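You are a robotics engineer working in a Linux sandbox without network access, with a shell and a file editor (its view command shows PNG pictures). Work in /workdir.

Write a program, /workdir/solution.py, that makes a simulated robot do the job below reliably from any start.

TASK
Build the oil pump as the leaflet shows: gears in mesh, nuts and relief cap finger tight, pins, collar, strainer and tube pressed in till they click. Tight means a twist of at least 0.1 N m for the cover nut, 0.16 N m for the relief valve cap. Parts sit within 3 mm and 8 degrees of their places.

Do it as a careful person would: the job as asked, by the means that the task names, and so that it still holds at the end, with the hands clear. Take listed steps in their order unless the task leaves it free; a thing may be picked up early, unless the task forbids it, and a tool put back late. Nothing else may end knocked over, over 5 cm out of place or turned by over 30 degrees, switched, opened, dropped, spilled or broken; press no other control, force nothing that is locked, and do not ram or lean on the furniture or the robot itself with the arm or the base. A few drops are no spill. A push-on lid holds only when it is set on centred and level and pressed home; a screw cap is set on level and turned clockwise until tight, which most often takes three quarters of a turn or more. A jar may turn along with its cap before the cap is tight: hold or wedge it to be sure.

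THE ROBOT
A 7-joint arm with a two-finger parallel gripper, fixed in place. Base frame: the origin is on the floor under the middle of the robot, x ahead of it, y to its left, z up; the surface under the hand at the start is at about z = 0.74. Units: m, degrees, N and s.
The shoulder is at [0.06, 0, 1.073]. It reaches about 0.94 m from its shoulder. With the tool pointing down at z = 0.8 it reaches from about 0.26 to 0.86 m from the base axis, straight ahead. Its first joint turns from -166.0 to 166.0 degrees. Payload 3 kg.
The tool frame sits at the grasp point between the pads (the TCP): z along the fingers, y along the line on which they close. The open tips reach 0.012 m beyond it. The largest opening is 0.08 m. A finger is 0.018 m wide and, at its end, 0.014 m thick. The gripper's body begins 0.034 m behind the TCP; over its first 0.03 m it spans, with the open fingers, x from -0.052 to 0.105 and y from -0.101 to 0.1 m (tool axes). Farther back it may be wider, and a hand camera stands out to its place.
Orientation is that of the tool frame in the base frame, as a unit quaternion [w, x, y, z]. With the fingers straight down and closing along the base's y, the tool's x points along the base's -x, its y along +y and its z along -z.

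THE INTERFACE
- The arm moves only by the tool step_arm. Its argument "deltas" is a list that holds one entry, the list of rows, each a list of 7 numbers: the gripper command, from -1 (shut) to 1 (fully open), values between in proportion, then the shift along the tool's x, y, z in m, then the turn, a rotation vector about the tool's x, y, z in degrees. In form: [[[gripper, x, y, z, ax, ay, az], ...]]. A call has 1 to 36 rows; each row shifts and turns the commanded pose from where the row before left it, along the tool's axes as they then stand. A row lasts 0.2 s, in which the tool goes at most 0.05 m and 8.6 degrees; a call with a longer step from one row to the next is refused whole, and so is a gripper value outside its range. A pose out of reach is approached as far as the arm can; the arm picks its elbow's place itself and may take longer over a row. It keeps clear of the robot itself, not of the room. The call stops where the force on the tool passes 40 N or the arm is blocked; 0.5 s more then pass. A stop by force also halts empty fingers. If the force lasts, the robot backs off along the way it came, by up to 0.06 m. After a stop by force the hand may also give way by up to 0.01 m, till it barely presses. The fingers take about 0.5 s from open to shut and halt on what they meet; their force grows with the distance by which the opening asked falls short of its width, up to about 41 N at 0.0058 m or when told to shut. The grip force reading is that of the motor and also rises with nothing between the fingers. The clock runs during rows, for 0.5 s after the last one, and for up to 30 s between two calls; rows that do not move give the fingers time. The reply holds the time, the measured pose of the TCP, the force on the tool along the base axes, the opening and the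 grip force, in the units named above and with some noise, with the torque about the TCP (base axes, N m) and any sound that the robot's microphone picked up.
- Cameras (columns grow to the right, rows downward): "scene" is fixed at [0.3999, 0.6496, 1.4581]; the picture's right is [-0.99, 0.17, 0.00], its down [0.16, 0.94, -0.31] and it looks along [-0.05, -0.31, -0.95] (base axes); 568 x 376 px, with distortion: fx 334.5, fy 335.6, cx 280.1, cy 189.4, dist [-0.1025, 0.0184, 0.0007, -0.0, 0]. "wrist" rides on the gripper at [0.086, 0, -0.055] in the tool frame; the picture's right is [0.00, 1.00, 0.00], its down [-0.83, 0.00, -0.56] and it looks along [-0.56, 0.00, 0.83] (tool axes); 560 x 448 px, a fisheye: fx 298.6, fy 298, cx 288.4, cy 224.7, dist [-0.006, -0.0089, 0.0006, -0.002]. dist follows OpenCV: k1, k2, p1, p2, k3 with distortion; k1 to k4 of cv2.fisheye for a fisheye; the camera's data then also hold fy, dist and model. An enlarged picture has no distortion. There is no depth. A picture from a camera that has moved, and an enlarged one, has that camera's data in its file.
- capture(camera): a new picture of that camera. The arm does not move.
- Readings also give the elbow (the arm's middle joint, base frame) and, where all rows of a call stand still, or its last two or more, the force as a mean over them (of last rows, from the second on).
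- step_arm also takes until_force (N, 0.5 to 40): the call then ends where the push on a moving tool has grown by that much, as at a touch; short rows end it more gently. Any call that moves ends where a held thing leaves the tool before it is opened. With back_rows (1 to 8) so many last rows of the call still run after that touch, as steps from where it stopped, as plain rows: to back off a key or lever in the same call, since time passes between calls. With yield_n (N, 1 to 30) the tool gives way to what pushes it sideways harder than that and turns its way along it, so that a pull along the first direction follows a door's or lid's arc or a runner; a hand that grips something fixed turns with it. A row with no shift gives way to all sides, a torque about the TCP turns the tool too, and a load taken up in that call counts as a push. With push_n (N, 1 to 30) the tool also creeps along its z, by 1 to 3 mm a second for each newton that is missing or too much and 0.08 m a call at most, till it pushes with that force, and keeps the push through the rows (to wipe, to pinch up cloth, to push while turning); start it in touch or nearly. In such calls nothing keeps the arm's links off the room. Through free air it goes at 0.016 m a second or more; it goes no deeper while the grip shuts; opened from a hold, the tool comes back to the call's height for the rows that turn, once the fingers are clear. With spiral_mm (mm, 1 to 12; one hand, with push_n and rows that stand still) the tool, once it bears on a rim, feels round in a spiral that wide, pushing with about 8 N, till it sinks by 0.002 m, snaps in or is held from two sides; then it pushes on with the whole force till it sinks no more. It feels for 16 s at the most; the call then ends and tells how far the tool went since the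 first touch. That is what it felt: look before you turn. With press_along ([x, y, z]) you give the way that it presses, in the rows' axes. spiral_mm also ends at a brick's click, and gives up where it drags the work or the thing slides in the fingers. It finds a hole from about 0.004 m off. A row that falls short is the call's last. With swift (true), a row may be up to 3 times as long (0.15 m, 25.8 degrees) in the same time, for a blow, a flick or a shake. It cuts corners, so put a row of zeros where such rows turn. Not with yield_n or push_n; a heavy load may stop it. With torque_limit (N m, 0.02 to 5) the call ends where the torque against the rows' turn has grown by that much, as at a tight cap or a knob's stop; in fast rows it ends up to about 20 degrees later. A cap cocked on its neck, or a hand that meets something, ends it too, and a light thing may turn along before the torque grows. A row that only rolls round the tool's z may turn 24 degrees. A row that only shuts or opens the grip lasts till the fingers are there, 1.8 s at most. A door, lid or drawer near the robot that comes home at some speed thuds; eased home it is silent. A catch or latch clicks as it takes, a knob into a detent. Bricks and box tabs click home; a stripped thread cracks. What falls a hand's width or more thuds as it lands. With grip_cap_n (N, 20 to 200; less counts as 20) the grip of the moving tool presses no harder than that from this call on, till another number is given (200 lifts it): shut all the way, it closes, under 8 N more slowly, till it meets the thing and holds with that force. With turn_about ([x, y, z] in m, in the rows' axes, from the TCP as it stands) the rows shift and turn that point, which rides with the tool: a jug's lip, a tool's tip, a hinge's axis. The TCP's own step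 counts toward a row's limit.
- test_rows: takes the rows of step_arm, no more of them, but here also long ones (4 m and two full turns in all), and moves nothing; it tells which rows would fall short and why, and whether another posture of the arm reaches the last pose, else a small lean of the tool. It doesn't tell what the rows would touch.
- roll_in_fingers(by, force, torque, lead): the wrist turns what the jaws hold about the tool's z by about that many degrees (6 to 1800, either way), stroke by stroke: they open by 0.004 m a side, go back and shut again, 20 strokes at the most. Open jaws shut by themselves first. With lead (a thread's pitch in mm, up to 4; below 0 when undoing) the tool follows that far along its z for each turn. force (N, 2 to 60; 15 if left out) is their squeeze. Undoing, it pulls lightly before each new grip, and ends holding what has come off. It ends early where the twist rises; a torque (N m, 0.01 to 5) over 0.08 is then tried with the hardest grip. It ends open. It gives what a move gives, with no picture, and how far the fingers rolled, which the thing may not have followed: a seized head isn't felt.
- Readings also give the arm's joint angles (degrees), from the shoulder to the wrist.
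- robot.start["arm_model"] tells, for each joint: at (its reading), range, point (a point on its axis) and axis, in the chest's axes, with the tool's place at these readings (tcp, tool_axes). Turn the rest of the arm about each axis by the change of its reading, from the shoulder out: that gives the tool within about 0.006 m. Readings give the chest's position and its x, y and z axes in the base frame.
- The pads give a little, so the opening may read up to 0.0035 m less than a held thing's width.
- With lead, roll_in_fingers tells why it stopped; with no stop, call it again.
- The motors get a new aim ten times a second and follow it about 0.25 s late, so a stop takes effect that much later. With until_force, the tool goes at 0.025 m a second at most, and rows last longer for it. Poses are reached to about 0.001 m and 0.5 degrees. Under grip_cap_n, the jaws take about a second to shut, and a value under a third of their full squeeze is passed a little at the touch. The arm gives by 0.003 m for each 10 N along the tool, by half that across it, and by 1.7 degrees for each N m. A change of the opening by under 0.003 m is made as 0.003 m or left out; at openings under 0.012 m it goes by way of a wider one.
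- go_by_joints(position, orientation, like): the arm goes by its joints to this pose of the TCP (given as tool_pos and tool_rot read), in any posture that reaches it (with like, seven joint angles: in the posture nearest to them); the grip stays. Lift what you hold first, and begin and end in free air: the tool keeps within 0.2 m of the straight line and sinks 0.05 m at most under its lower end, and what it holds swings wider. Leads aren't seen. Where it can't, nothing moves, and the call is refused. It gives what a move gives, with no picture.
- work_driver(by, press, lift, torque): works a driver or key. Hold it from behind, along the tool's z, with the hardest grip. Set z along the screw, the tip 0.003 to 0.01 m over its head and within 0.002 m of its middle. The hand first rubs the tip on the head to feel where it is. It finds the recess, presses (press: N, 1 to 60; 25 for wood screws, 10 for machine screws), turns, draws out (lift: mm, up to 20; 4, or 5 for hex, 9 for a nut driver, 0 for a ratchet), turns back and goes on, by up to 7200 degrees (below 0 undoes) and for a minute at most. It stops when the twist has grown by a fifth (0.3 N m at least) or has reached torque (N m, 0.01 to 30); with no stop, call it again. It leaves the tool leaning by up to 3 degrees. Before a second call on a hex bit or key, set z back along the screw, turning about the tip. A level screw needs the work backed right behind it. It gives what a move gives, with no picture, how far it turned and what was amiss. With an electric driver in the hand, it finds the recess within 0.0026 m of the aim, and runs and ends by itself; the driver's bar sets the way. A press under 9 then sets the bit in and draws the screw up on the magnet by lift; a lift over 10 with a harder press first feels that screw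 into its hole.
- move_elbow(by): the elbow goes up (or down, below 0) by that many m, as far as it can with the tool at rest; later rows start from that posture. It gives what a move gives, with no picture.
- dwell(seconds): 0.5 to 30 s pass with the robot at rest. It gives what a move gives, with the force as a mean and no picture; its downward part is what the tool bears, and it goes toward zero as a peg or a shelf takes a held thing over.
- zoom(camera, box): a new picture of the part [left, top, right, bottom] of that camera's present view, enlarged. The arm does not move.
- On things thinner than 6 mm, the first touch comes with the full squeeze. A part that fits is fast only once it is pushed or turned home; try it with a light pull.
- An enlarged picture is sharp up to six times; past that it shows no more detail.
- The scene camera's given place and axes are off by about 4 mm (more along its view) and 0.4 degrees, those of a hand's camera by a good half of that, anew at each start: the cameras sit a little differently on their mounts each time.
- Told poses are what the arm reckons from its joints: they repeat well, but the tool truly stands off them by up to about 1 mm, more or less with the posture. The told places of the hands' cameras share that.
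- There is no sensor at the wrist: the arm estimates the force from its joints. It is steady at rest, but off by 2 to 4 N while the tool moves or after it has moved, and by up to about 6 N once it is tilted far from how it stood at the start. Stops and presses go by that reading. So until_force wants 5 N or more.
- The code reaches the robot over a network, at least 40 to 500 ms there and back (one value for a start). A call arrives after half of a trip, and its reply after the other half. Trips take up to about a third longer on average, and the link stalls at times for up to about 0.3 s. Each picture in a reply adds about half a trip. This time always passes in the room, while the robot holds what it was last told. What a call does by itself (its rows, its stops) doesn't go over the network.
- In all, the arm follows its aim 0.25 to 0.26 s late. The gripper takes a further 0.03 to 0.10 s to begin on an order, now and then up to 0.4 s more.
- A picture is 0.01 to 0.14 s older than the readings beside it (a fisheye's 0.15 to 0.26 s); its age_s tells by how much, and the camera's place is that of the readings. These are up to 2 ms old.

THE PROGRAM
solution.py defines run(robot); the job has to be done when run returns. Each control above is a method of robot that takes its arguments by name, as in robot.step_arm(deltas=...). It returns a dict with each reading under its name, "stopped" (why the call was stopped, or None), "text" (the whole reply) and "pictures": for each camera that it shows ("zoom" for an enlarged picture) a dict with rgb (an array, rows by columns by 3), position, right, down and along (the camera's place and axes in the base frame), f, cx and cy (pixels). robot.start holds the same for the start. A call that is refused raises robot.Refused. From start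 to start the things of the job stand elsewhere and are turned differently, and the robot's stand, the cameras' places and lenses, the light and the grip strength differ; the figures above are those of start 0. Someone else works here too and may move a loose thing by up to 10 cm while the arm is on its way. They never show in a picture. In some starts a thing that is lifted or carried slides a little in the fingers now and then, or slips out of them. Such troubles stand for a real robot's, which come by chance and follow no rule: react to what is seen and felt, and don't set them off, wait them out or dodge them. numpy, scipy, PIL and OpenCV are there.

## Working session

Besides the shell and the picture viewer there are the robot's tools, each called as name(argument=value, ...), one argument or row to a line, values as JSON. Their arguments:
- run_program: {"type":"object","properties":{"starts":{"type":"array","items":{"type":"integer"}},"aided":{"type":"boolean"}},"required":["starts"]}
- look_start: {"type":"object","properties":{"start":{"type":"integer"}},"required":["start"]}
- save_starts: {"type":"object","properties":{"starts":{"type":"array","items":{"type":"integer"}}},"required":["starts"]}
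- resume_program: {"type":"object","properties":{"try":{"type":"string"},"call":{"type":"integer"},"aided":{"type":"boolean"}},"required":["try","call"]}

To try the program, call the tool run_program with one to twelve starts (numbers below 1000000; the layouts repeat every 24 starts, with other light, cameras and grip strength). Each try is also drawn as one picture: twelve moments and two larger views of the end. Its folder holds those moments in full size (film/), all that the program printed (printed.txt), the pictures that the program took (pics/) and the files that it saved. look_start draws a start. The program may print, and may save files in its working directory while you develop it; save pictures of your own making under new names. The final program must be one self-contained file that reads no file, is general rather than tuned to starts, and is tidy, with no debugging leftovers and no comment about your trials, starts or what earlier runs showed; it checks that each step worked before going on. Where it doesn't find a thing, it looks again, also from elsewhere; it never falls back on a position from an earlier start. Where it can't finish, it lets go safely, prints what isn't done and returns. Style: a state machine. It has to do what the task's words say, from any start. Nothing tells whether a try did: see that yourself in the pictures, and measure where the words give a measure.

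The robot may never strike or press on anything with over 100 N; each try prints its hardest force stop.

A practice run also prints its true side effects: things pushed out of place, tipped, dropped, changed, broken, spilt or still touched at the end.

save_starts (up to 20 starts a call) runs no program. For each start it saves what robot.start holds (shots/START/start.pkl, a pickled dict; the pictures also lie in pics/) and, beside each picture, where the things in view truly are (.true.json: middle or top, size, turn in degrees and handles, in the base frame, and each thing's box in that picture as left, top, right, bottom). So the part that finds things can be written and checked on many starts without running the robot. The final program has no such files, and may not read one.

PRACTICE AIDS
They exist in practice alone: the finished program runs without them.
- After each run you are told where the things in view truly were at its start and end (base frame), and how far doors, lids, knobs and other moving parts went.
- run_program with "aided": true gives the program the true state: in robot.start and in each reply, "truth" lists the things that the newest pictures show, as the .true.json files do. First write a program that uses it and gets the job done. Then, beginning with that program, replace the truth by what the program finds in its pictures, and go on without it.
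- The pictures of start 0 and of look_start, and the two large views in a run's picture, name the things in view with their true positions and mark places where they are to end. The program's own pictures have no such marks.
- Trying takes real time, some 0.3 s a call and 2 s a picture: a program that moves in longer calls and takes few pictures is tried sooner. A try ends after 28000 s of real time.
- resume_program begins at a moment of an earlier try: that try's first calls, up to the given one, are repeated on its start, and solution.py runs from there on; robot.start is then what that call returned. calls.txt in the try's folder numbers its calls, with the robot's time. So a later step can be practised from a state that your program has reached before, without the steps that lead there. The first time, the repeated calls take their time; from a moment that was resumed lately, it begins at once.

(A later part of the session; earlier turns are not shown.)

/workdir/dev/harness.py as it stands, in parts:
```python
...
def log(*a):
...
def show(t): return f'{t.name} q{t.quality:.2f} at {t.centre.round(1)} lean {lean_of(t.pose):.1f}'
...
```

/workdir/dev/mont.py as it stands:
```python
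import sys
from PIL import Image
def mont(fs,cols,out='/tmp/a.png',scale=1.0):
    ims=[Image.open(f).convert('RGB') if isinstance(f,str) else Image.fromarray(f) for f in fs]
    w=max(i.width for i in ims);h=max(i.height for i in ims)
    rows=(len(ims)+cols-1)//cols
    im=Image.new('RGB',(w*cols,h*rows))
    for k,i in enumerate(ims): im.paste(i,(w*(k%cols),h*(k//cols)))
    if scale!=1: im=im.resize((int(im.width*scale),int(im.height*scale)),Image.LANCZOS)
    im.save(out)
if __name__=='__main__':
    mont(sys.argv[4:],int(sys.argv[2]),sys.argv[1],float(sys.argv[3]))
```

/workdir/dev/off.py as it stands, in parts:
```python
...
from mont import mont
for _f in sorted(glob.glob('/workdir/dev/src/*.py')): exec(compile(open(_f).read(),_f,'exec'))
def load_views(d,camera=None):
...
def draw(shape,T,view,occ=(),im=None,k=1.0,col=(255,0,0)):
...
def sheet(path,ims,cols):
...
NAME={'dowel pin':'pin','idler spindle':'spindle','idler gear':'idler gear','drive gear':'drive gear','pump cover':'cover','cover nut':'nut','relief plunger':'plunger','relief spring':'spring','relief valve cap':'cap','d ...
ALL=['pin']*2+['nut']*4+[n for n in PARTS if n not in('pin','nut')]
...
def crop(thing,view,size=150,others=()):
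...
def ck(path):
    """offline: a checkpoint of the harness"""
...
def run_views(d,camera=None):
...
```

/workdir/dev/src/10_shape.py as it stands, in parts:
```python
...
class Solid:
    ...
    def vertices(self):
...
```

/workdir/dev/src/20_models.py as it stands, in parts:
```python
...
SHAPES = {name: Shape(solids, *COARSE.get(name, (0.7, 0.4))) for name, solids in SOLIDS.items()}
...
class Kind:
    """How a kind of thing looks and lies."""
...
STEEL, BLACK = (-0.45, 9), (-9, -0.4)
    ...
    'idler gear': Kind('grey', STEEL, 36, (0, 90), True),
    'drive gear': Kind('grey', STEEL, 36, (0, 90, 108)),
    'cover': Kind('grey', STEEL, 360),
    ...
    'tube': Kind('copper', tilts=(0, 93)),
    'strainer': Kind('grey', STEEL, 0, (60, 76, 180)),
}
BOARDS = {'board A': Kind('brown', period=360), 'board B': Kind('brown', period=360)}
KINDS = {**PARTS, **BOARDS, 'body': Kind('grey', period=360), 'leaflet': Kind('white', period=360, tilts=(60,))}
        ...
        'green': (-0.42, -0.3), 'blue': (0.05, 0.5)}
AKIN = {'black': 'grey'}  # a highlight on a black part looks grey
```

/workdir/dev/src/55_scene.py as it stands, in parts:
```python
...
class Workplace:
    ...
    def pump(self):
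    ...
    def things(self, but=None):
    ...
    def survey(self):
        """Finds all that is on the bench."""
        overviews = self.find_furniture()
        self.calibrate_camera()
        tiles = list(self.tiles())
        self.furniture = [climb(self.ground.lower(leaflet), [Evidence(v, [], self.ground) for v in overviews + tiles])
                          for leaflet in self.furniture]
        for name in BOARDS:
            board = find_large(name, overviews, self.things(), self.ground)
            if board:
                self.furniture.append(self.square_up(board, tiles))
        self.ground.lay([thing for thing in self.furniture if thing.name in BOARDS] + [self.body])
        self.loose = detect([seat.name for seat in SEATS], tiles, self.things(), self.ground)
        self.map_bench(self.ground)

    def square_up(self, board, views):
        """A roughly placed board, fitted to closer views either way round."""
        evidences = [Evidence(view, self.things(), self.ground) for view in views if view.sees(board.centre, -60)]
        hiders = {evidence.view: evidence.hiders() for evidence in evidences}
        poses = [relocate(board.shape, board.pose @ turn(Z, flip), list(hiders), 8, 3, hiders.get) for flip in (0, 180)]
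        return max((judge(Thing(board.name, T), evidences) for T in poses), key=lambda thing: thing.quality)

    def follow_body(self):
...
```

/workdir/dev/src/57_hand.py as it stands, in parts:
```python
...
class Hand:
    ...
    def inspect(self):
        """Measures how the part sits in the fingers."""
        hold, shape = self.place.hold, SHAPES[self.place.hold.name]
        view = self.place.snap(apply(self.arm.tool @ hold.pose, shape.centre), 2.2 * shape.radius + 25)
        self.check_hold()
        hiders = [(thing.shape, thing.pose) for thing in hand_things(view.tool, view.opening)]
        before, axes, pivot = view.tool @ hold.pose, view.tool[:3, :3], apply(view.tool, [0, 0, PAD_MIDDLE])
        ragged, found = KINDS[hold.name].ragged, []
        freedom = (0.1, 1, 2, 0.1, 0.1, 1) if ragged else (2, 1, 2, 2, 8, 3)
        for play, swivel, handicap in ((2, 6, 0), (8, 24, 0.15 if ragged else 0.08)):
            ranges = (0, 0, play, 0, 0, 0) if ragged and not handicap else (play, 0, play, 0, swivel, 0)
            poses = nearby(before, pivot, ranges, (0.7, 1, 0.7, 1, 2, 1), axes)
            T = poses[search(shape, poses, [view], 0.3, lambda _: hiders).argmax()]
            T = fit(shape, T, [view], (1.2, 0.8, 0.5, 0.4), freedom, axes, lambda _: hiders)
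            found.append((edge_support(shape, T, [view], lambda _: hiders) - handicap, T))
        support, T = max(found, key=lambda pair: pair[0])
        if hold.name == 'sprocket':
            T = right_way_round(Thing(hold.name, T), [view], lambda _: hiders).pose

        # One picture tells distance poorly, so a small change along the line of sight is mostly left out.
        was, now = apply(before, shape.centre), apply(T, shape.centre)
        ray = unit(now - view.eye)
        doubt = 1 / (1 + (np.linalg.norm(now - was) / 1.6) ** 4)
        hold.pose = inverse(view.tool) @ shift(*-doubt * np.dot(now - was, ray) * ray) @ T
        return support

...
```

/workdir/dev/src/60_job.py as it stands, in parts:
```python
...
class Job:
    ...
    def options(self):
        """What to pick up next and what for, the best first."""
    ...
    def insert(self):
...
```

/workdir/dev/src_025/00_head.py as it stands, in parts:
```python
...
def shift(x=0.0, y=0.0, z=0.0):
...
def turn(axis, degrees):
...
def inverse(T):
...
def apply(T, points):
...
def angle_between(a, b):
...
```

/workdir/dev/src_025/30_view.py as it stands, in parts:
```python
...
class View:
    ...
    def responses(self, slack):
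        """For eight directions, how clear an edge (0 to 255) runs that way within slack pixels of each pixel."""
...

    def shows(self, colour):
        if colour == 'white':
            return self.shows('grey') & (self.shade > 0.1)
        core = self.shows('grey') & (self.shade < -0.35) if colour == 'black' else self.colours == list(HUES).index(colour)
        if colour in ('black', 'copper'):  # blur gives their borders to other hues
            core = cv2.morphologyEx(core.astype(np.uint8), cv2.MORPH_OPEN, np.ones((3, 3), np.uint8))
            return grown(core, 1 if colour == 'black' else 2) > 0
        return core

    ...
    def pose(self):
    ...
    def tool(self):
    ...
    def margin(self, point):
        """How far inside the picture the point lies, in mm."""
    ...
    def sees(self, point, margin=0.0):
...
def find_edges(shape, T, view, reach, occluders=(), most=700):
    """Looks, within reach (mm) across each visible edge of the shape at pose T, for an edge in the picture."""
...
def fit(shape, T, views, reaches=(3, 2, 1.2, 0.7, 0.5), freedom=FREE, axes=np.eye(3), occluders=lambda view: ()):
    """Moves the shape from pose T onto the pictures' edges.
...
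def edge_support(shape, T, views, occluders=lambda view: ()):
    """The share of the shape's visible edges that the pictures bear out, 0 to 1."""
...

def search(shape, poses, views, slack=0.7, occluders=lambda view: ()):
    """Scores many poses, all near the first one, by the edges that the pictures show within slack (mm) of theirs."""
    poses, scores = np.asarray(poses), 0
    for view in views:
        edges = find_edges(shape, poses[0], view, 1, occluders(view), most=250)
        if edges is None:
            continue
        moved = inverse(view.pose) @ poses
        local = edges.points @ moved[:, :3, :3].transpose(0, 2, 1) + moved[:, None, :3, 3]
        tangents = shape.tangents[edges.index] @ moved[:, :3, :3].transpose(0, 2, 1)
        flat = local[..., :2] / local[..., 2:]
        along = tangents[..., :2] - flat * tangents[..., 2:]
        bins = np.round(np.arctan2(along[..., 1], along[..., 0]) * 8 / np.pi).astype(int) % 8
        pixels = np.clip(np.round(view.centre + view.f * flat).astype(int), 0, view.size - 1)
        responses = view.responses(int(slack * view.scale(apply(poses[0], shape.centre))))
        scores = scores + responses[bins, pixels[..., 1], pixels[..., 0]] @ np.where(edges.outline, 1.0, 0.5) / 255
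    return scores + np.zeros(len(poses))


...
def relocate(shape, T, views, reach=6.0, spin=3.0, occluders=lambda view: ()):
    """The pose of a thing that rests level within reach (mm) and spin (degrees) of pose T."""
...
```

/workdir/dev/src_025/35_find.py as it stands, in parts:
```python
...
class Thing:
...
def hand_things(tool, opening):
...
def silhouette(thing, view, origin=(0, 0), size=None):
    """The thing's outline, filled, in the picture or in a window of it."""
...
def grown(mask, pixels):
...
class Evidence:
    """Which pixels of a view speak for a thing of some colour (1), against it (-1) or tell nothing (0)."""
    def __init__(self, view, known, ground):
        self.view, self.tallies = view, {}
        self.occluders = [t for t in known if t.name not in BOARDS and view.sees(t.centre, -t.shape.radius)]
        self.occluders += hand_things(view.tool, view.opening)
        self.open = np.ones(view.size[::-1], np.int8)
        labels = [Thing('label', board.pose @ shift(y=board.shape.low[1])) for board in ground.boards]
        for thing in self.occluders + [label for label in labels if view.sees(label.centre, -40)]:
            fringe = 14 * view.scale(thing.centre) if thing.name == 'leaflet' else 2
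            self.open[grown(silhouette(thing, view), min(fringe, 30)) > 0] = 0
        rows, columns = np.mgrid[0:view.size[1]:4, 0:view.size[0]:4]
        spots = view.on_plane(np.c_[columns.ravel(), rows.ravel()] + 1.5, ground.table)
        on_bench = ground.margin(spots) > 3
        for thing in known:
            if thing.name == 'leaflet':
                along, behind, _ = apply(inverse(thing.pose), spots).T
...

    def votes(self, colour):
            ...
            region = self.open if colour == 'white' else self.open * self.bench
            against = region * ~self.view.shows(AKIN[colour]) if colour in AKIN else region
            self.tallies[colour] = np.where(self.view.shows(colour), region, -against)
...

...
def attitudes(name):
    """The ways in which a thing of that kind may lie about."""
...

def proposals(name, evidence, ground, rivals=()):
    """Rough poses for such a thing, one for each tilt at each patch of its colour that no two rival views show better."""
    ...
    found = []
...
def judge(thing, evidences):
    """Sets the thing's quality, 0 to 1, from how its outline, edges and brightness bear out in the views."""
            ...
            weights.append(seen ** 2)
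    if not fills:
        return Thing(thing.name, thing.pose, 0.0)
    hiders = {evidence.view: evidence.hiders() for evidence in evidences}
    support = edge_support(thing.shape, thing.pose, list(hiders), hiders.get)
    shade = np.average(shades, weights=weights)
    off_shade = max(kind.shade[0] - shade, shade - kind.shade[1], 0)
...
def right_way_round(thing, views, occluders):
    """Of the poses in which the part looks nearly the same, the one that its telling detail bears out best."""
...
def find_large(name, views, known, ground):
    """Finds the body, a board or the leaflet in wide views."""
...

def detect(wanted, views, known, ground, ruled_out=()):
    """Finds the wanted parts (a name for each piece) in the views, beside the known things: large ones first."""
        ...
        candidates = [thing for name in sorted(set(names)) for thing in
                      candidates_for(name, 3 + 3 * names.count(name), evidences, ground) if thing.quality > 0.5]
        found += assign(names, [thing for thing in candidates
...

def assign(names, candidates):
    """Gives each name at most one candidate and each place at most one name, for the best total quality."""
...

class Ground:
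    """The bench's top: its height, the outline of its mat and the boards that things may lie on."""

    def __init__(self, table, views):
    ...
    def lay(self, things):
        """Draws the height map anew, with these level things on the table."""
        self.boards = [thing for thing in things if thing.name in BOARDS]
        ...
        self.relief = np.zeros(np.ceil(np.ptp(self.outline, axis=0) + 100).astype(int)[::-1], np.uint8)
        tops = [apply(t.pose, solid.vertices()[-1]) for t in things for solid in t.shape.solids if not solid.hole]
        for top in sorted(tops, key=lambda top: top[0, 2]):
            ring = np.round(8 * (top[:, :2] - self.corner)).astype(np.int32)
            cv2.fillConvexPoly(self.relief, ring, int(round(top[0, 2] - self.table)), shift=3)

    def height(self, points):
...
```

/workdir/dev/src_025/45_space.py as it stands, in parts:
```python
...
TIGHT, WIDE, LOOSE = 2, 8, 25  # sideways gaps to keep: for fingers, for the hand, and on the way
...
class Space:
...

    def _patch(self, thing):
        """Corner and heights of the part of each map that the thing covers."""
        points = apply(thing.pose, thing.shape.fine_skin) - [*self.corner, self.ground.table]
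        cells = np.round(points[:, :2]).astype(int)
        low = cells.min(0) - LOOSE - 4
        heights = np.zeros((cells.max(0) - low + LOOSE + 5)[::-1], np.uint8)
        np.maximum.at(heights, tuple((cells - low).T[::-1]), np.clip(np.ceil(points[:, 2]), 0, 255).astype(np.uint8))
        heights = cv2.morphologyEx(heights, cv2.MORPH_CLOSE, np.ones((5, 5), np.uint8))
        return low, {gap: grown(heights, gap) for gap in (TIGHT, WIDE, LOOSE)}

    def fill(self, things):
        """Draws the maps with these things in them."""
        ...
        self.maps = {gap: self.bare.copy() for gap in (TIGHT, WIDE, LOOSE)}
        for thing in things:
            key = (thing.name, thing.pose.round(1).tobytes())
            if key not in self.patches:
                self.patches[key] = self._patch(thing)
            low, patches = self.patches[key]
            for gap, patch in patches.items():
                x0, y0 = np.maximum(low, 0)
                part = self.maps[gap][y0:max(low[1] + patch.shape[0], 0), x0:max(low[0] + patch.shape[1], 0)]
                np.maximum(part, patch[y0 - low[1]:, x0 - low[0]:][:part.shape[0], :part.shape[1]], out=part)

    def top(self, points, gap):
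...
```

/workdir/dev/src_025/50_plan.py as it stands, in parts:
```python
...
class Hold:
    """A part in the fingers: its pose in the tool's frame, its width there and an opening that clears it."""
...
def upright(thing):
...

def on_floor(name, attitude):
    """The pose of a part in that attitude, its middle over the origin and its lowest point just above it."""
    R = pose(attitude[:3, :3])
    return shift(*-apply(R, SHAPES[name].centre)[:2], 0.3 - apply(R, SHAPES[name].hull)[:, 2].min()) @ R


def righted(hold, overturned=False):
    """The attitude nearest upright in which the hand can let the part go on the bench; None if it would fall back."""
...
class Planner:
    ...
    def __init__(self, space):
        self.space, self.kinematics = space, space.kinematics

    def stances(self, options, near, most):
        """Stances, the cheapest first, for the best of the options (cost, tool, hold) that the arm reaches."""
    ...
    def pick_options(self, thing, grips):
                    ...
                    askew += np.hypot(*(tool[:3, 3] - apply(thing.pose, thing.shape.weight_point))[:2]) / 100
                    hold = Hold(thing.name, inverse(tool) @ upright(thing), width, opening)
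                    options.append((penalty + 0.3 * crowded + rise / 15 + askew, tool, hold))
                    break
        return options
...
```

View /tmp/m.png

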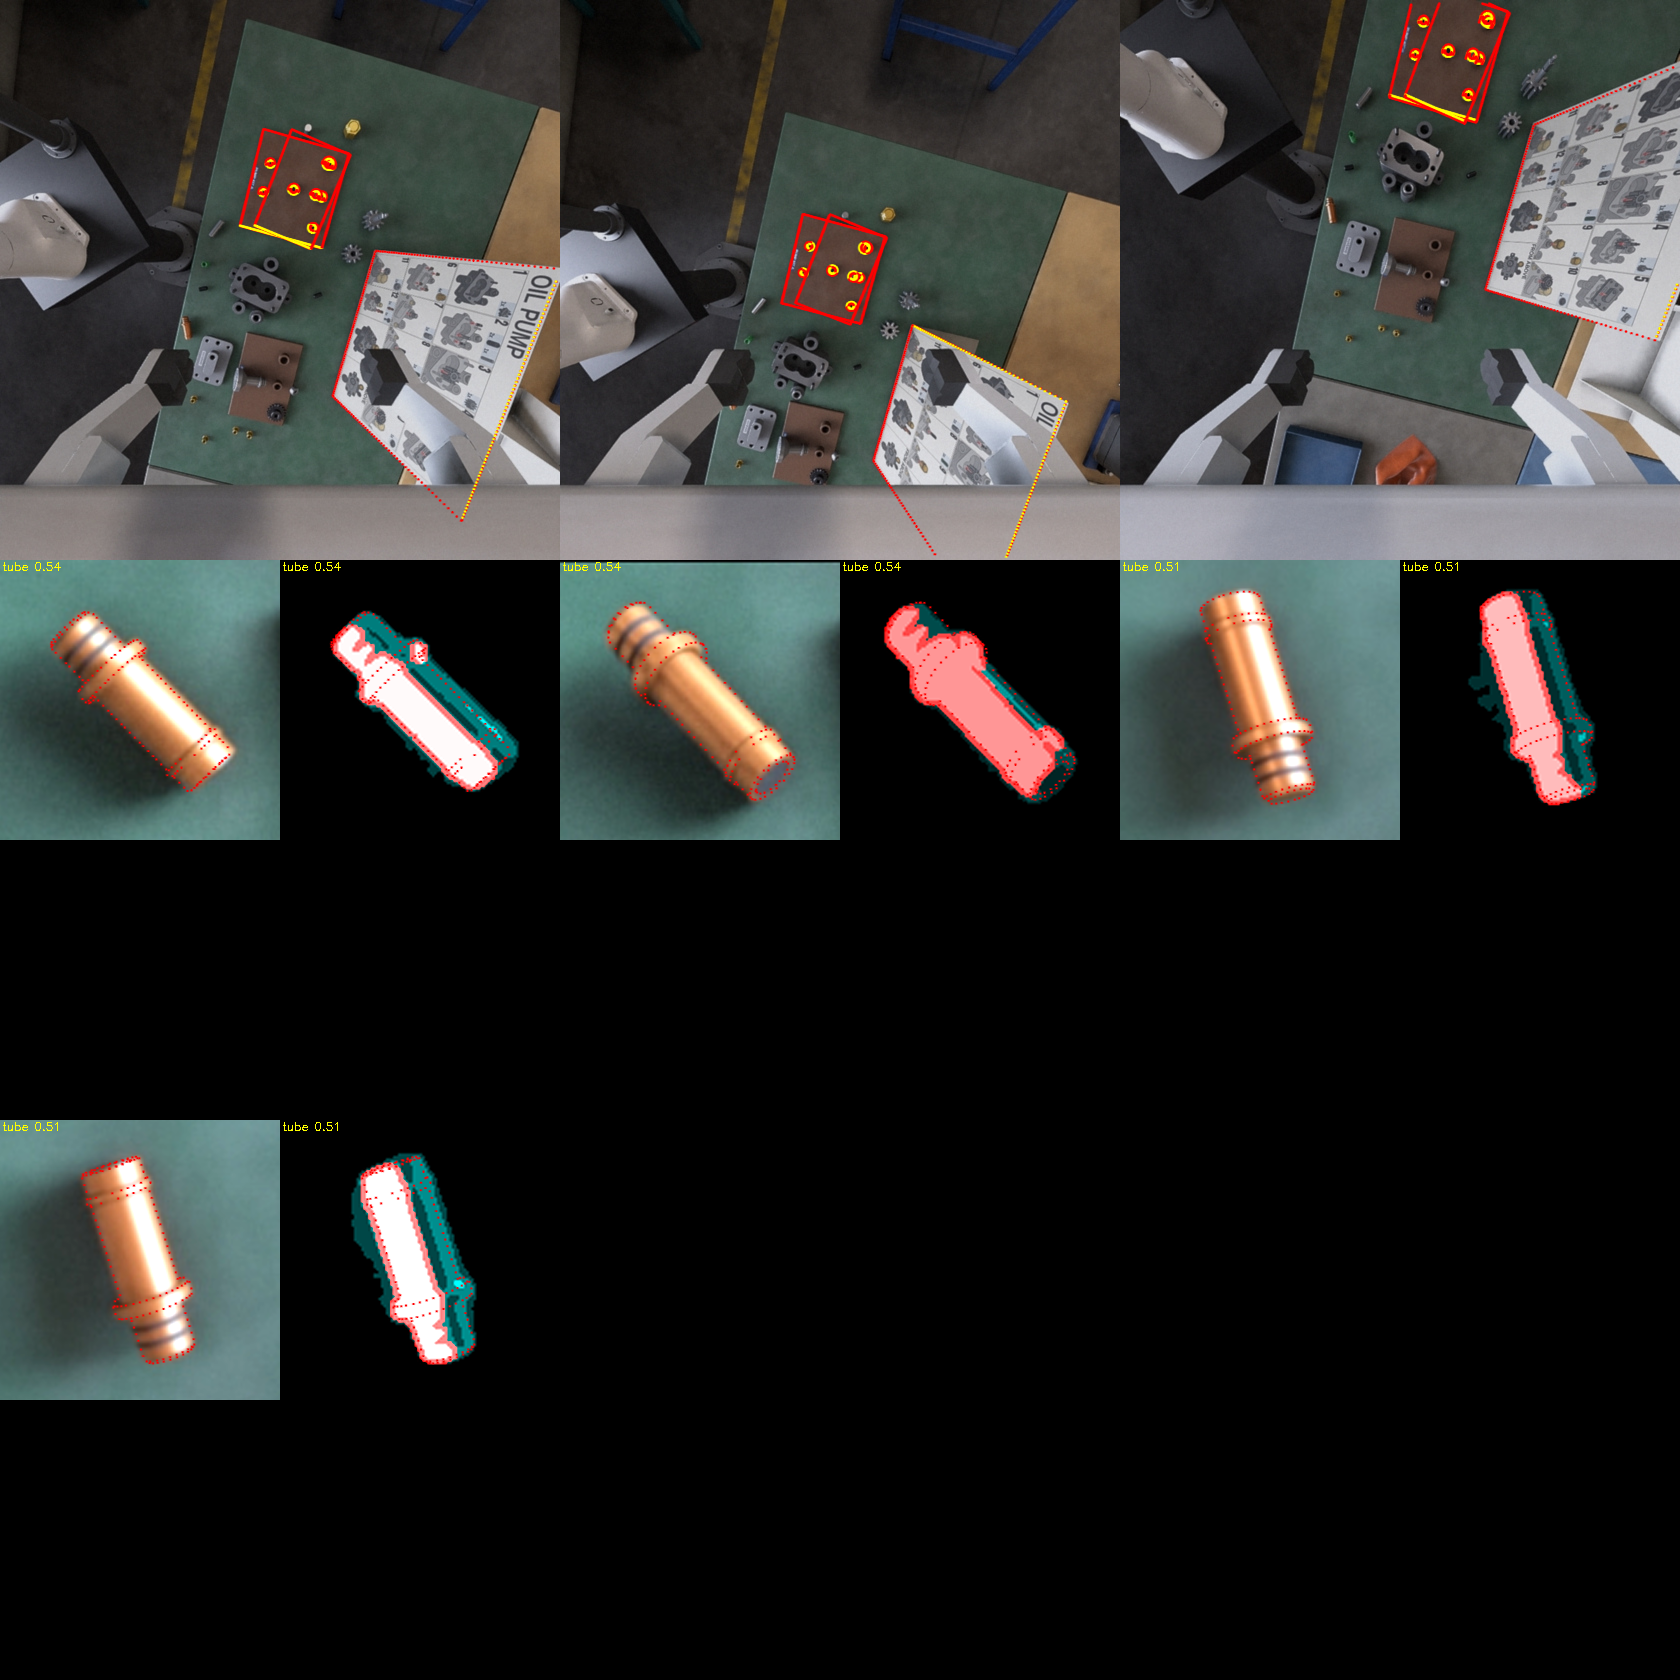

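```bash
cd /workdir; cp -r dev/src dev/src_026; python3 - <<'E'
import re
def sub(f,a,b):
    p='/workdir/dev/src/'+f;s=open(p).read();assert s.count(a)==1,(f,a,s.count(a));open(p,'w').write(s.replace(a,b))
sub('20_models.py',"AKIN = {'black': 'grey'}  # a highlight on a black part looks grey","HIGHLIGHTS = {'black': 'grey', 'copper': 'glare', 'gold': 'glare'}  # how they look on parts of these colours")
sub('35_find.py',"against = region * ~self.view.shows(AKIN[colour]) if colour in AKIN else region","against = region * ~self.view.shows(HIGHLIGHTS[colour]) if colour in HIGHLIGHTS else region")
sub('30_view.py',"""        if colour == 'white':
""","""        if colour == 'glare':
            return (self.shade > 0.35) & ~self.shows('mat')
        if colour == 'white':
""")
sub('35_find.py',"if t.name not in BOARDS and view.sees","if t not in ground.boards and view.sees")
sub('20_models.py',"'drive gear': Kind('grey', STEEL, 36, (0, 90, 108)),","'drive gear': Kind('grey', STEEL, 36, (0, 31, 90, 108)),")
sub('20_models.py',"(60, 76, 180)","(0, 60, 76, 180)")
sub('55_scene.py',"""        for name in BOARDS:
            board = find_large(name, overviews, self.things(), self.ground)
            if board:
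                self.furniture.append(self.square_up(board, tiles))
        self.ground.lay([thing for thing in self.furniture if thing.name in BOARDS] + [self.body])
""","""        boards = max((self.find_boards(names, overviews, tiles) for names in itertools.permutations(BOARDS)),
                     key=lambda boards: sum(board.quality for board in boards))
        self.furniture += boards
        self.ground.lay(boards + [self.body])
""")
sub('55_scene.py',"""    def square_up(self, board, views):
        \"\"\"A roughly placed board, fitted to closer views either way round.\"\"\"
        evidences = [Evidence(view, self.things(), self.ground) for view in views if view.sees(board.centre, -60)]
        hiders = {evidence.view: evidence.hiders() for evidence in evidences}
        poses = [relocate(board.shape, board.pose @ turn(Z, flip), list(hiders), 8, 3, hiders.get) for flip in (0, 180)]
        return max((judge(Thing(board.name, T), evidences) for T in poses), key=lambda thing: thing.quality)
""","""    def find_boards(self, names, overviews, tiles):
        \"\"\"The boards, found in that order in the wide views and fitted to the closer ones either way round.\"\"\"
        boards = []
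        for name in names:
            known = self.things() + boards
            rough = find_large(name, overviews, known, self.ground)
            if rough:
                evidences = [Evidence(view, known, self.ground) for view in tiles if view.sees(rough.centre, -60)]
                hiders = {evidence.view: evidence.hiders() for evidence in evidences}
                poses = [relocate(rough.shape, rough.pose @ turn(Z, flip), list(hiders), 21, 8, hiders.get)
                         for flip in (0, 180)]
                boards.append(max((judge(Thing(name, T), evidences) for T in poses), key=lambda board: board.quality))
        return boards
""")
E
cat > dev/t_survey.py <<'E'
"""replays the survey of saved runs: python3 t_survey.py 026_start34 ..."""
exec(open('/workdir/dev/off.py').read())
def truths(d,upto):
    tr=[]
    for l in open(d+'/views.jsonl'):
        e=json.loads(l)
        if e['n']>upto: break
        t=e['truth'];t=t['things'] if isinstance(t,dict) and t else t
        for u in t:
            if 'centre' in u and not any(u['name']==o['name'] and np.allclose(u['centre'],o['centre'],atol=.01) for o in tr): tr.append(u)
    return tr
for r in sys.argv[1:]:
    d='/workdir/runs/'+r;t0=time.time();job=ck(sorted(glob.glob(d+'/ck_*.pkl'))[0]);p=job.place
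    end=int(next(l for l in open(d+'/log.txt') if 'survey ->' in l).split()[0][1:])
    V=run_views(d,job.arm.camera);V=[V[k]() for k in sorted(V) if k<=end]
    pad=next(k for k,v in enumerate(V) if v.opening<50);over,tiles=V[:3],V[pad+1:]
    old=[t for t in p.furniture if t.name in BOARDS];p.furniture=[t for t in p.furniture if t.name not in BOARDS];p.loose=[];p.ground.lay([])
    both=[p.find_boards(n,over,tiles) for n in itertools.permutations(BOARDS)];boards=max(both,key=lambda b:sum(x.quality for x in b));t1=time.time()
    s=' '.join(f"{b.name} q{b.quality:.2f} moved {np.linalg.norm(b.centre-o.centre):.0f}" for b in boards for o in old if o.name==b.name)+f' ({[round(sum(x.quality for x in b),2) for b in both]})'
    p.furniture+=boards;p.ground.lay(boards+[p.body])
    F=detect(ALL,tiles,p.things(),p.ground);miss=list(ALL);tr=truths(d,end)
    for t in F:
        miss.remove(t.name);c=[u for u in tr if NAME.get(u['name'])==t.name]
        u=min(c,key=lambda u:np.linalg.norm(1000*np.array(u['centre'])-t.centre)) if c else None
        tilt=angle_between(t.axis,Z)
        if u is not None:
            e=np.linalg.norm(1000*np.array(u['centre'])+[0,0,1]-t.centre);dt=min(abs(tilt-u['tilt']),abs(180-tilt-u['tilt']) if KINDS[t.name].reversible else 999)
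            if t.name=='plunger': dt=min(dt,abs(180-tilt-u['tilt']))
            if e>2.7 or dt>6 or t.quality<.62: s+=f' [{t.name} q{t.quality:.2f} d{e:.1f} tilt {tilt:.0f}/{u["tilt"]}]'
        elif t.quality<.62 or t.name=='tube': s+=f' ({t.name} q{t.quality:.2f} tilt {tilt:.0f})'
    print(r,f'{t1-t0:.0f}+{time.time()-t1:.0f}s','missing',miss,s,flush=True)
E
cd /tmp; (python3 /workdir/dev/t_survey.py 026_start34 026_start30 026_start32 025_start1 025_start0 025_start2 > a.txt 2>&1 &) ; python3 /workdir/dev/t_survey.py 026_start27 026_start28 026_start29 026_start33 026_start35 025_start7 > b.txt 2>&1; sleep 15; cat a.txt b.txt
```

```text
026_start34 10+33s missing [] board A q0.78 moved 1 board B q0.64 moved 519 ([np.float64(1.42), np.float64(0.81)]) (tube q0.69 tilt 93)
026_start30 10+31s missing [] board A q0.70 moved 0 board B q0.66 moved 0 ([np.float64(1.36), np.float64(1.36)]) [drive gear q0.59 d1.3 tilt 0/0] [sprocket q0.56 d2.0 tilt 0/0] [tube q0.57 d1.5 tilt 93/94] [pin q0.60 d1.3 tilt 88/90] [collar q0.77 d1.8 tilt 15/0]
026_start32 10+38s missing [] board A q0.75 moved 0 board B q0.63 moved 2 ([np.float64(1.37), np.float64(1.37)]) [sprocket q0.59 d2.6 tilt 0/0] (tube q0.60 tilt 93) [pin q0.59 d2.5 tilt 103/90] [nut q0.68 d5.1 tilt 172/0]
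025_start1 7+21s missing [] board A q0.79 moved 0 board B q0.68 moved 0 ([np.float64(1.48), np.float64(1.48)]) (tube q0.78 tilt 93)
025_start0 7+22s missing [] board A q0.79 moved 0 board B q0.73 moved 0 ([np.float64(1.52), np.float64(1.42)]) (tube q0.83 tilt 93) [pin q0.61 d1.0 tilt 90/90]
025_start2 9+23s missing [] board A q0.72 moved 1 board B q0.69 moved 1 ([np.float64(1.4), np.float64(1.4)]) (tube q0.68 tilt 93)
026_start27 10+31s missing [] board A q0.81 moved 1 board B q0.79 moved 1 ([np.float64(1.6), np.float64(1.6)]) (tube q0.84 tilt 93)
026_start28 10+29s missing [] board A q0.71 moved 1 board B q0.79 moved 1 ([np.float64(1.5), np.float64(1.5)]) (tube q0.80 tilt 93)
026_start29 9+30s missing [] board A q0.71 moved 1 board B q0.63 moved 1 ([np.float64(1.34), np.float64(1.34)]) (tube q0.74 tilt 94)
026_start33 10+23s missing [] board A q0.73 moved 2 board B q0.76 moved 1 ([np.float64(1.49), np.float64(1.44)]) [drive gear q0.62 d0.8 tilt 0/0] (tube q0.84 tilt 93)
026_start35 7+22s missing [] board A q0.83 moved 0 board B q0.75 moved 1 ([np.float64(1.57), np.float64(1.57)]) (tube q0.73 tilt 93)
025_start7 8+27s missing [] board A q0.78 moved 0 board B q0.67 moved 2 ([np.float64(1.44), np.float64(1.44)]) (tube q0.82 tilt 93)
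```

```bash
cat > /tmp/t2.py <<'E'
exec(open('/workdir/dev/off.py').read())
ims=[]
d='/workdir/runs/025_start1';job=ck(sorted(glob.glob(d+'/ck_*.pkl'))[0]);V=run_views(d,job.arm.camera)
B=[t for t in job.place.furniture if t.name=='board B'][0]
vs=[V[k]() for k in sorted(V)[8:20]];vs=sorted([v for v in vs if v.sees(B.centre,0)],key=lambda v:-v.margin(B.centre))
for v in vs[:2]: ims.append(draw(B.shape,B.pose,v))
for s,name in ((30,'tube'),(32,'tube'),(30,'sprocket'),(30,'drive gear')):
    d=f'/workdir/runs/026_start{s}';cks=sorted(glob.glob(d+'/ck_*.pkl'));job=ck(cks[3]);V=run_views(d,job.arm.camera);p=job.place
    tube=[t for t in job.place.loose if t.name==name][0];print(show(tube))
    vs=[V[k]() for k in sorted(V)[8:20]];vs=[v for v in vs if v.sees(tube.centre,0)];row=[]
    for v in sorted(vs,key=lambda v:-v.margin(tube.centre))[:2]:
        e=Evidence(v,p.furniture+[p.body],p.ground);m=e.votes(KINDS[name].colour);v2=copy.copy(v);v2.rgb=np.dstack([m*100+120]*3).astype(np.uint8)
        print(judge(tube,[e]).quality,edge_support(tube.shape,tube.pose,[v]),np.percentile(v.shade[silhouette(tube,v)>0],[10,30,50,70,90]))
        row.append(np.hstack([crop(tube,v,280),crop(tube,v2,280)]))
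    ims.append(np.vstack(row))
sheet('/tmp/m.png',ims,3)
E
cd /tmp; python3 t2.py
```

```text
tube q0.54 at [747.8 301.6 753.5] lean 93.5
0.5558360054504661 0.4693824241664268 [-0.71 -0.41 -0.03  0.3   0.55]
0.666124351564528 0.6406792428651933 [-0.4  -0.18  0.05  0.27  0.55]
tube q0.51 at [779.5 213.1 752.7] lean 93.5
0.6648840102845389 0.6905650516514727 [-0.52 -0.12  0.15  0.35  0.66]
0.6360228342817309 0.6824419872245792 [-0.49 -0.28  0.    0.35  0.65]
sprocket q0.57 at [343.4 268.9 750.5] lean 0.1
0.6116888140861307 0.41283467607630353 [-1.34 -1.01 -0.87 -0.78 -0.61]
0.6429838823337106 0.4494310377306479 [-1.34 -0.94 -0.73 -0.64 -0.4 ]
drive gear q0.59 at [ 86.8 611.4 794.9] lean 0.2
0.6466586706819196 0.4957016030372991 [-0.39 -0.17 -0.02  0.06  0.24]
0.7035138458706924 0.5976483657864107 [-0.51 -0.06  0.19  0.36  0.53]
```

View /tmp/m.png

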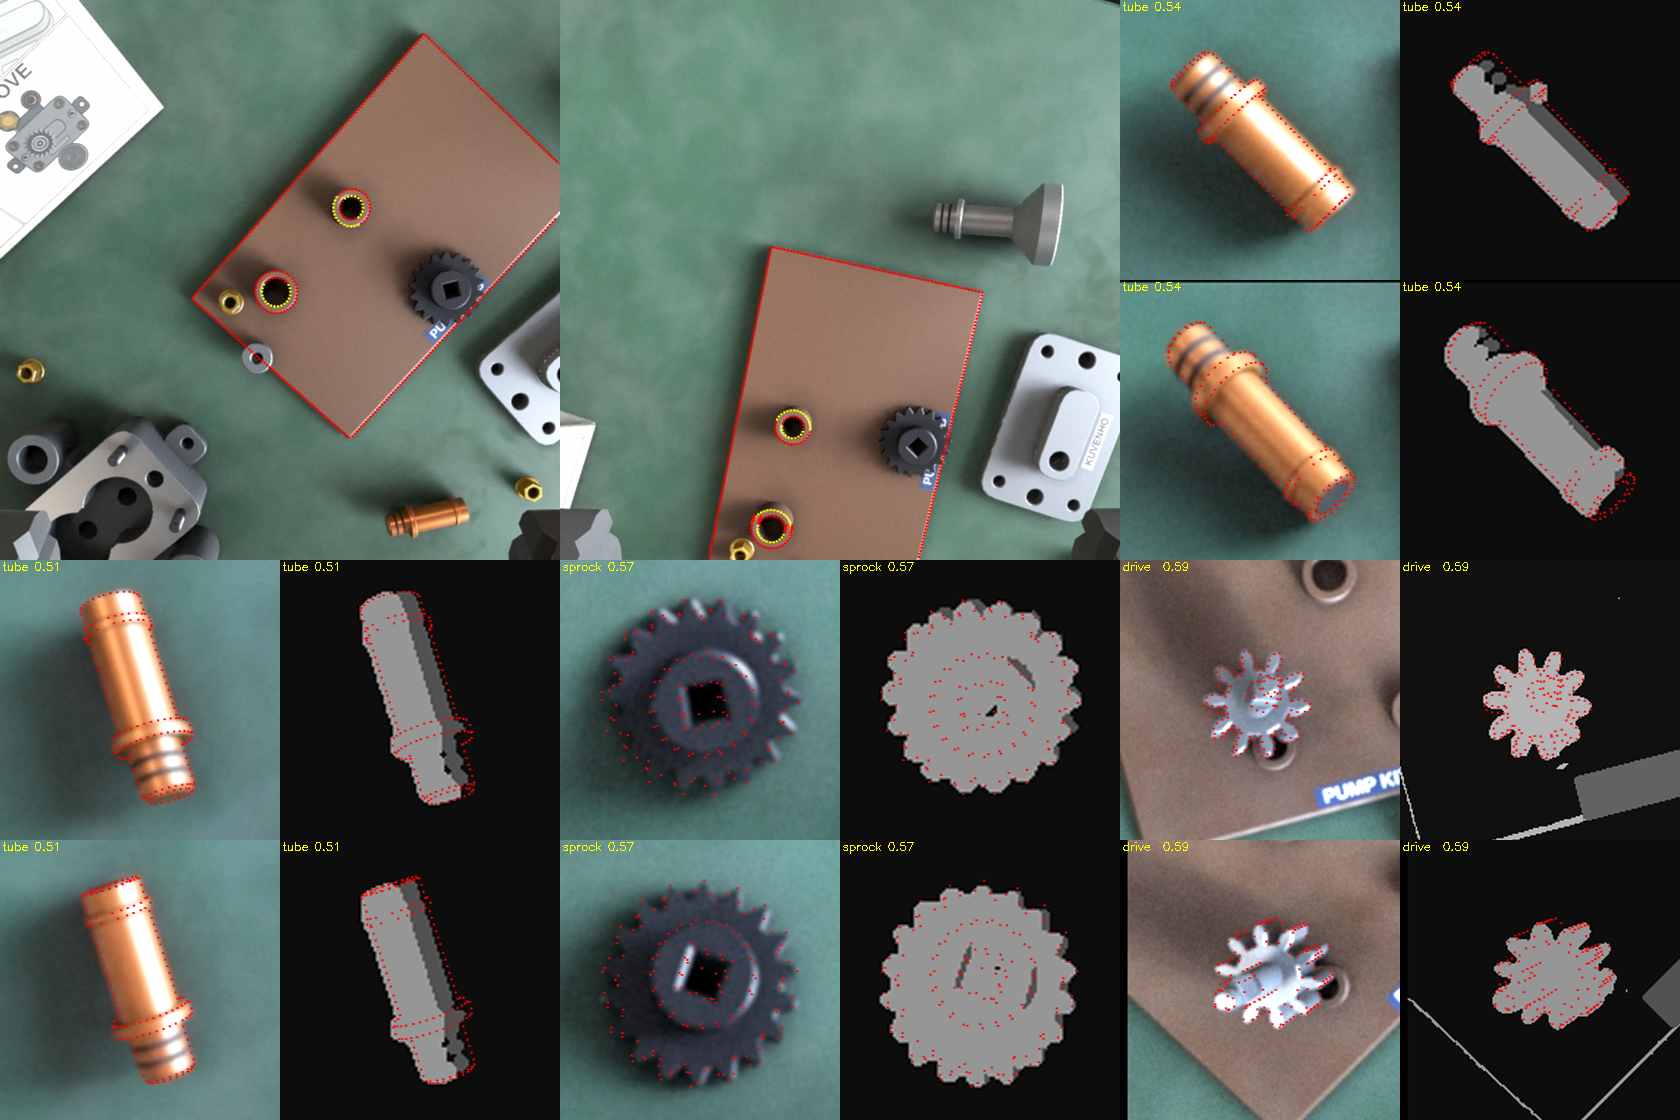

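```bash
cd /workdir; cat > dev/edit.py <<'E'
def sub(f,a,b):
    p='/workdir/dev/src/'+f;s=open(p).read();assert s.count(a)==1,(f,a,s.count(a));open(p,'w').write(s.replace(a,b))
E
python3 - <<'E'
import sys;sys.path.insert(0,'/workdir/dev')
from edit import sub
# --- shared height patches
sub('35_find.py','''class Ground:
    """The bench's top: its height, the outline of its mat and the boards that things may lie on."""
''','''def height_patch(thing, origin, margin=4):
    """The first cell of a mm grid that covers the thing, counted from the origin, and its heights on that grid."""
    points = apply(thing.pose, thing.shape.fine_skin) - origin
    cells = np.round(points[:, :2]).astype(int)
    low = cells.min(0) - margin
    heights = np.zeros((cells.max(0) - low + margin + 1)[::-1], np.uint8)
    np.maximum.at(heights, tuple((cells - low).T[::-1]), np.clip(np.ceil(points[:, 2]), 0, 255).astype(np.uint8))
    return low, cv2.morphologyEx(heights, cv2.MORPH_CLOSE, np.ones((5, 5), np.uint8))


def stamp(chart, low, patch):
    """Raises a height map to a patch."""
    x0, y0 = np.maximum(low, 0)
    part = chart[y0:max(low[1] + patch.shape[0], 0), x0:max(low[0] + patch.shape[1], 0)]
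    np.maximum(part, patch[y0 - low[1]:, x0 - low[0]:][:part.shape[0], :part.shape[1]], out=part)


class Ground:
    """The bench's top: its height, the outline of its mat and the things on it that parts may lie on."""
''')
sub('35_find.py','''        """Draws the height map anew, with these level things on the table."""''','''        """Draws the height map anew, with these things in it."""''')
sub('35_find.py','''        tops = [apply(t.pose, solid.vertices()[-1]) for t in things for solid in t.shape.solids if not solid.hole]
        for top in sorted(tops, key=lambda top: top[0, 2]):
            ring = np.round(8 * (top[:, :2] - self.corner)).astype(np.int32)
            cv2.fillConvexPoly(self.relief, ring, int(round(top[0, 2] - self.table)), shift=3)
''','''        for thing in things:
            stamp(self.relief, *height_patch(thing, [*self.corner, self.table]))
''')
sub('45_space.py','''    def _patch(self, thing):
        """Corner and heights of the part of each map that the thing covers."""
        points = apply(thing.pose, thing.shape.fine_skin) - [*self.corner, self.ground.table]
        cells = np.round(points[:, :2]).astype(int)
        low = cells.min(0) - LOOSE - 4
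        heights = np.zeros((cells.max(0) - low + LOOSE + 5)[::-1], np.uint8)
        np.maximum.at(heights, tuple((cells - low).T[::-1]), np.clip(np.ceil(points[:, 2]), 0, 255).astype(np.uint8))
        heights = cv2.morphologyEx(heights, cv2.MORPH_CLOSE, np.ones((5, 5), np.uint8))
        return low, {gap: grown(heights, gap) for gap in (TIGHT, WIDE, LOOSE)}

''','')
sub('45_space.py','''                self.patches[key] = self._patch(thing)
            low, patches = self.patches[key]
            for gap, patch in patches.items():
                x0, y0 = np.maximum(low, 0)
                part = self.maps[gap][y0:max(low[1] + patch.shape[0], 0), x0:max(low[0] + patch.shape[1], 0)]
                np.maximum(part, patch[y0 - low[1]:, x0 - low[0]:][:part.shape[0], :part.shape[1]], out=part)
''','''                low, heights = height_patch(thing, [*self.corner, self.ground.table], LOOSE + 4)
                self.patches[key] = {gap: (low, grown(heights, gap)) for gap in self.maps}
            for gap, chart in self.maps.items():
                stamp(chart, *self.patches[key][gap])
''')
# --- search gives a mean
sub('30_view.py','''


def search(shape, poses, views, slack=0.7, occluders=lambda view: ()):
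    """Scores many poses, all near the first one, by the edges that the pictures show within slack (mm) of theirs."""
    poses, scores = np.asarray(poses), 0
''','''

def search(shape, poses, views, slack=0.7, occluders=lambda view: (), most=250):
    """Scores poses near the first one, 0 to 1, by the edges that the pictures show within slack (mm) of theirs."""
    poses, scores, total = np.asarray(poses), np.zeros(len(poses)), 1e-9
''')
sub('30_view.py',"occluders(view), most=250)","occluders(view), most)")
sub('30_view.py','''        scores = scores + responses[bins, pixels[..., 1], pixels[..., 0]] @ np.where(edges.outline, 1.0, 0.5) / 255
    return scores + np.zeros(len(poses))
''','''        weights = np.where(edges.outline, 1.0, 0.5)
        scores += responses[bins, pixels[..., 1], pixels[..., 0]] @ weights
        total += 255 * weights.sum()
    return scores / total
''')
sub('30_view.py','''    def shows(self, colour):
''','''    def apart_from(self, shapes):
        """The same view, with the edges that these (shape, pose) account for counting for little in a search."""
        known = np.zeros_like(self.responses(0))
        for edges in filter(None, (find_edges(shape, T, self, 1, shapes, most=9999) for shape, T in shapes)):
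            bins = np.round(np.arctan2(edges.normals[:, 0], -edges.normals[:, 1]) * 8 / np.pi).astype(int)
            columns, rows = np.clip(np.round(edges.found), 0, self.size - 1).astype(int).T
            for step in (-1, 0, 1):
                known[(bins + step) % 8, rows, columns] = 1
        view = copy.copy(self)
        view._responses = {0: np.where([grown(mask, 3) for mask in known], self.responses(0) // 3, self.responses(0))}
        return view

    def shows(self, colour):
''')
# --- parts on the pump
sub('35_find.py','''def assign(names, candidates):''','''def find_on_pump(name, views, pump, ground):
    """Finds a part that has come to rest on the pump, by edges that the pump itself doesn't account for."""
    shape, shapes = SHAPES[name], [(thing.shape, thing.pose) for thing in pump]
    hiders = {view.apart_from(shapes): shapes + [(t.shape, t.pose) for t in hand_things(view.tool, view.opening)]
              for view in views}
    views, ticks = list(hiders), sorted(np.arange(-90, 91, 2.5), key=abs)
    spots = apply(pump[0].pose, list(itertools.product(ticks, ticks, [0])))
    spots = spots[ground.height(spots) > ground.table + 12]
    rough = []
    for attitude in attitudes(name):
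        poses = np.tile(on_floor(name, attitude), (len(spots), 1, 1))
        hull = apply(poses[0], shape.hull[::len(shape.hull) // 150 + 1])
        poses[:, :2, 3] += spots[:, :2]
        poses[:, 2, 3] += np.max(ground.height(spots[:, None] + hull) - hull[:, 2], axis=1)
        scores = search(shape, poses, views, 1.3, most=60)
        rough += [Thing(name, poses[k], scores[k]) for k in np.argsort(-scores)[:3]]
    found = []
    for thing in sorted(rough, key=lambda thing: -thing.quality)[:16]:
        T = fit(shape, thing.pose, views, (4, 3, 2, 1.5, 1, 0.7, 0.5), occluders=hiders.get)
        thing = right_way_round(Thing(name, T), views, hiders.get)
        found.append(Thing(name, thing.pose, search(shape, [thing.pose], views, 0.5, hiders.get)[0]))
    return max(found, key=lambda thing: thing.quality)


def assign(names, candidates):''')
sub('50_plan.py','''def on_floor(name, attitude):
    """The pose of a part in that attitude, its middle over the origin and its lowest point just above it."""
    R = pose(attitude[:3, :3])
    return shift(*-apply(R, SHAPES[name].centre)[:2], 0.3 - apply(R, SHAPES[name].hull)[:, 2].min()) @ R


''','')
sub('35_find.py','''def proposals(name, evidence''','''def on_floor(name, attitude):
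    """The pose of a part in that attitude, its middle over the origin and its lowest point just above it."""
    R = pose(attitude[:3, :3])
    return shift(*-apply(R, SHAPES[name].centre)[:2], 0.3 - apply(R, SHAPES[name].hull)[:, 2].min()) @ R


def proposals(name, evidence''')
sub('35_find.py','''    if not fills:
        return Thing(thing.name, thing.pose, 0.0)
    hiders = {evidence.view: evidence.hiders() for evidence in evidences}
    support = edge_support(thing.shape, thing.pose, list(hiders), hiders.get)
''','''    hiders = {evidence.view: evidence.hiders() for evidence in evidences}
    support = edge_support(thing.shape, thing.pose, list(hiders), hiders.get)
    if not fills:
        return Thing(thing.name, thing.pose, 0.5 * support)
''')
sub('35_find.py','''def detect(wanted, views, known, ground, ruled_out=()):''','''def detect(wanted, views, known, ground, ruled_out=(), least=0.5):''')
sub('35_find.py',"if thing.quality > 0.5]","if thing.quality > least]")
# --- spring in hand
sub('57_hand.py','''((2, 6, 0), (8, 24, 0.15 if ragged else 0.08)):
            ranges = (0, 0, play, 0, 0, 0) if ragged and not handicap else''','''((2, 6, 0), (8, 24, 0.08)):
            ranges = (0, 0, play, 0, 0, 0) if ragged else''')
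# --- failed picks
sub('50_plan.py','''        self.space, self.kinematics = space, space.kinematics
''','''        self.space, self.kinematics = space, space.kinematics
        self.failed = []    # tool poses of picks that came to nothing
''')
sub('50_plan.py','''                    hold = Hold(thing.name, inverse(tool) @ upright(thing), width, opening)
                    options.append((penalty + 0.3 * crowded + rise / 15 + askew, tool, hold))
''','''                    tried = sum(np.linalg.norm(T[:3, 3] - tool[:3, 3]) < 10 and abs(T[:3, 1] @ tool[:3, 1]) > 0.95
                                for T in self.failed)
                    hold = Hold(thing.name, inverse(tool) @ upright(thing), width, opening)
                    options.append((penalty + 0.3 * crowded + rise / 15 + askew + 0.5 * tried, tool, hold))
''')
E
sed -n '/def sweeps/,$p' dev/src/55_scene.py; cat dev/skipnuts.py
```

```text
    def sweeps(self, last_seen):
        """Sets of views in which to look for a lost part: near its last place first, then all over the bench."""
        if last_seen is not None:
            yield list(self.looks_round(np.r_[last_seen[:2], self.ground.table], 380, 340, (0, 100)))
        yield list(self.tiles((50, 210, 370)))
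        yield list(self.looks_round(self.body.centre, 330, 330, (0, 90, 180, 270)))

    def missing(self, needed):
        return list((Counter(needed) - Counter(thing.name for thing in self.loose)).elements())

    def take_stock(self, views, needed, ruled_out):
        """Forgets the parts whose places the views show bare, and finds those of the needed ones that are missing."""
        for evidence in (Evidence(view, self.furniture + self.pump, self.ground) for view in views):
            self.loose = [thing for thing in self.loose if not evidence.denies(thing)]
        self.loose += detect(self.missing(needed), views, self.things(), self.ground, ruled_out)
for _s in SEATS[7:10]: _s.home,_s.held_to,_s.thread=60.4,61.5,None
```

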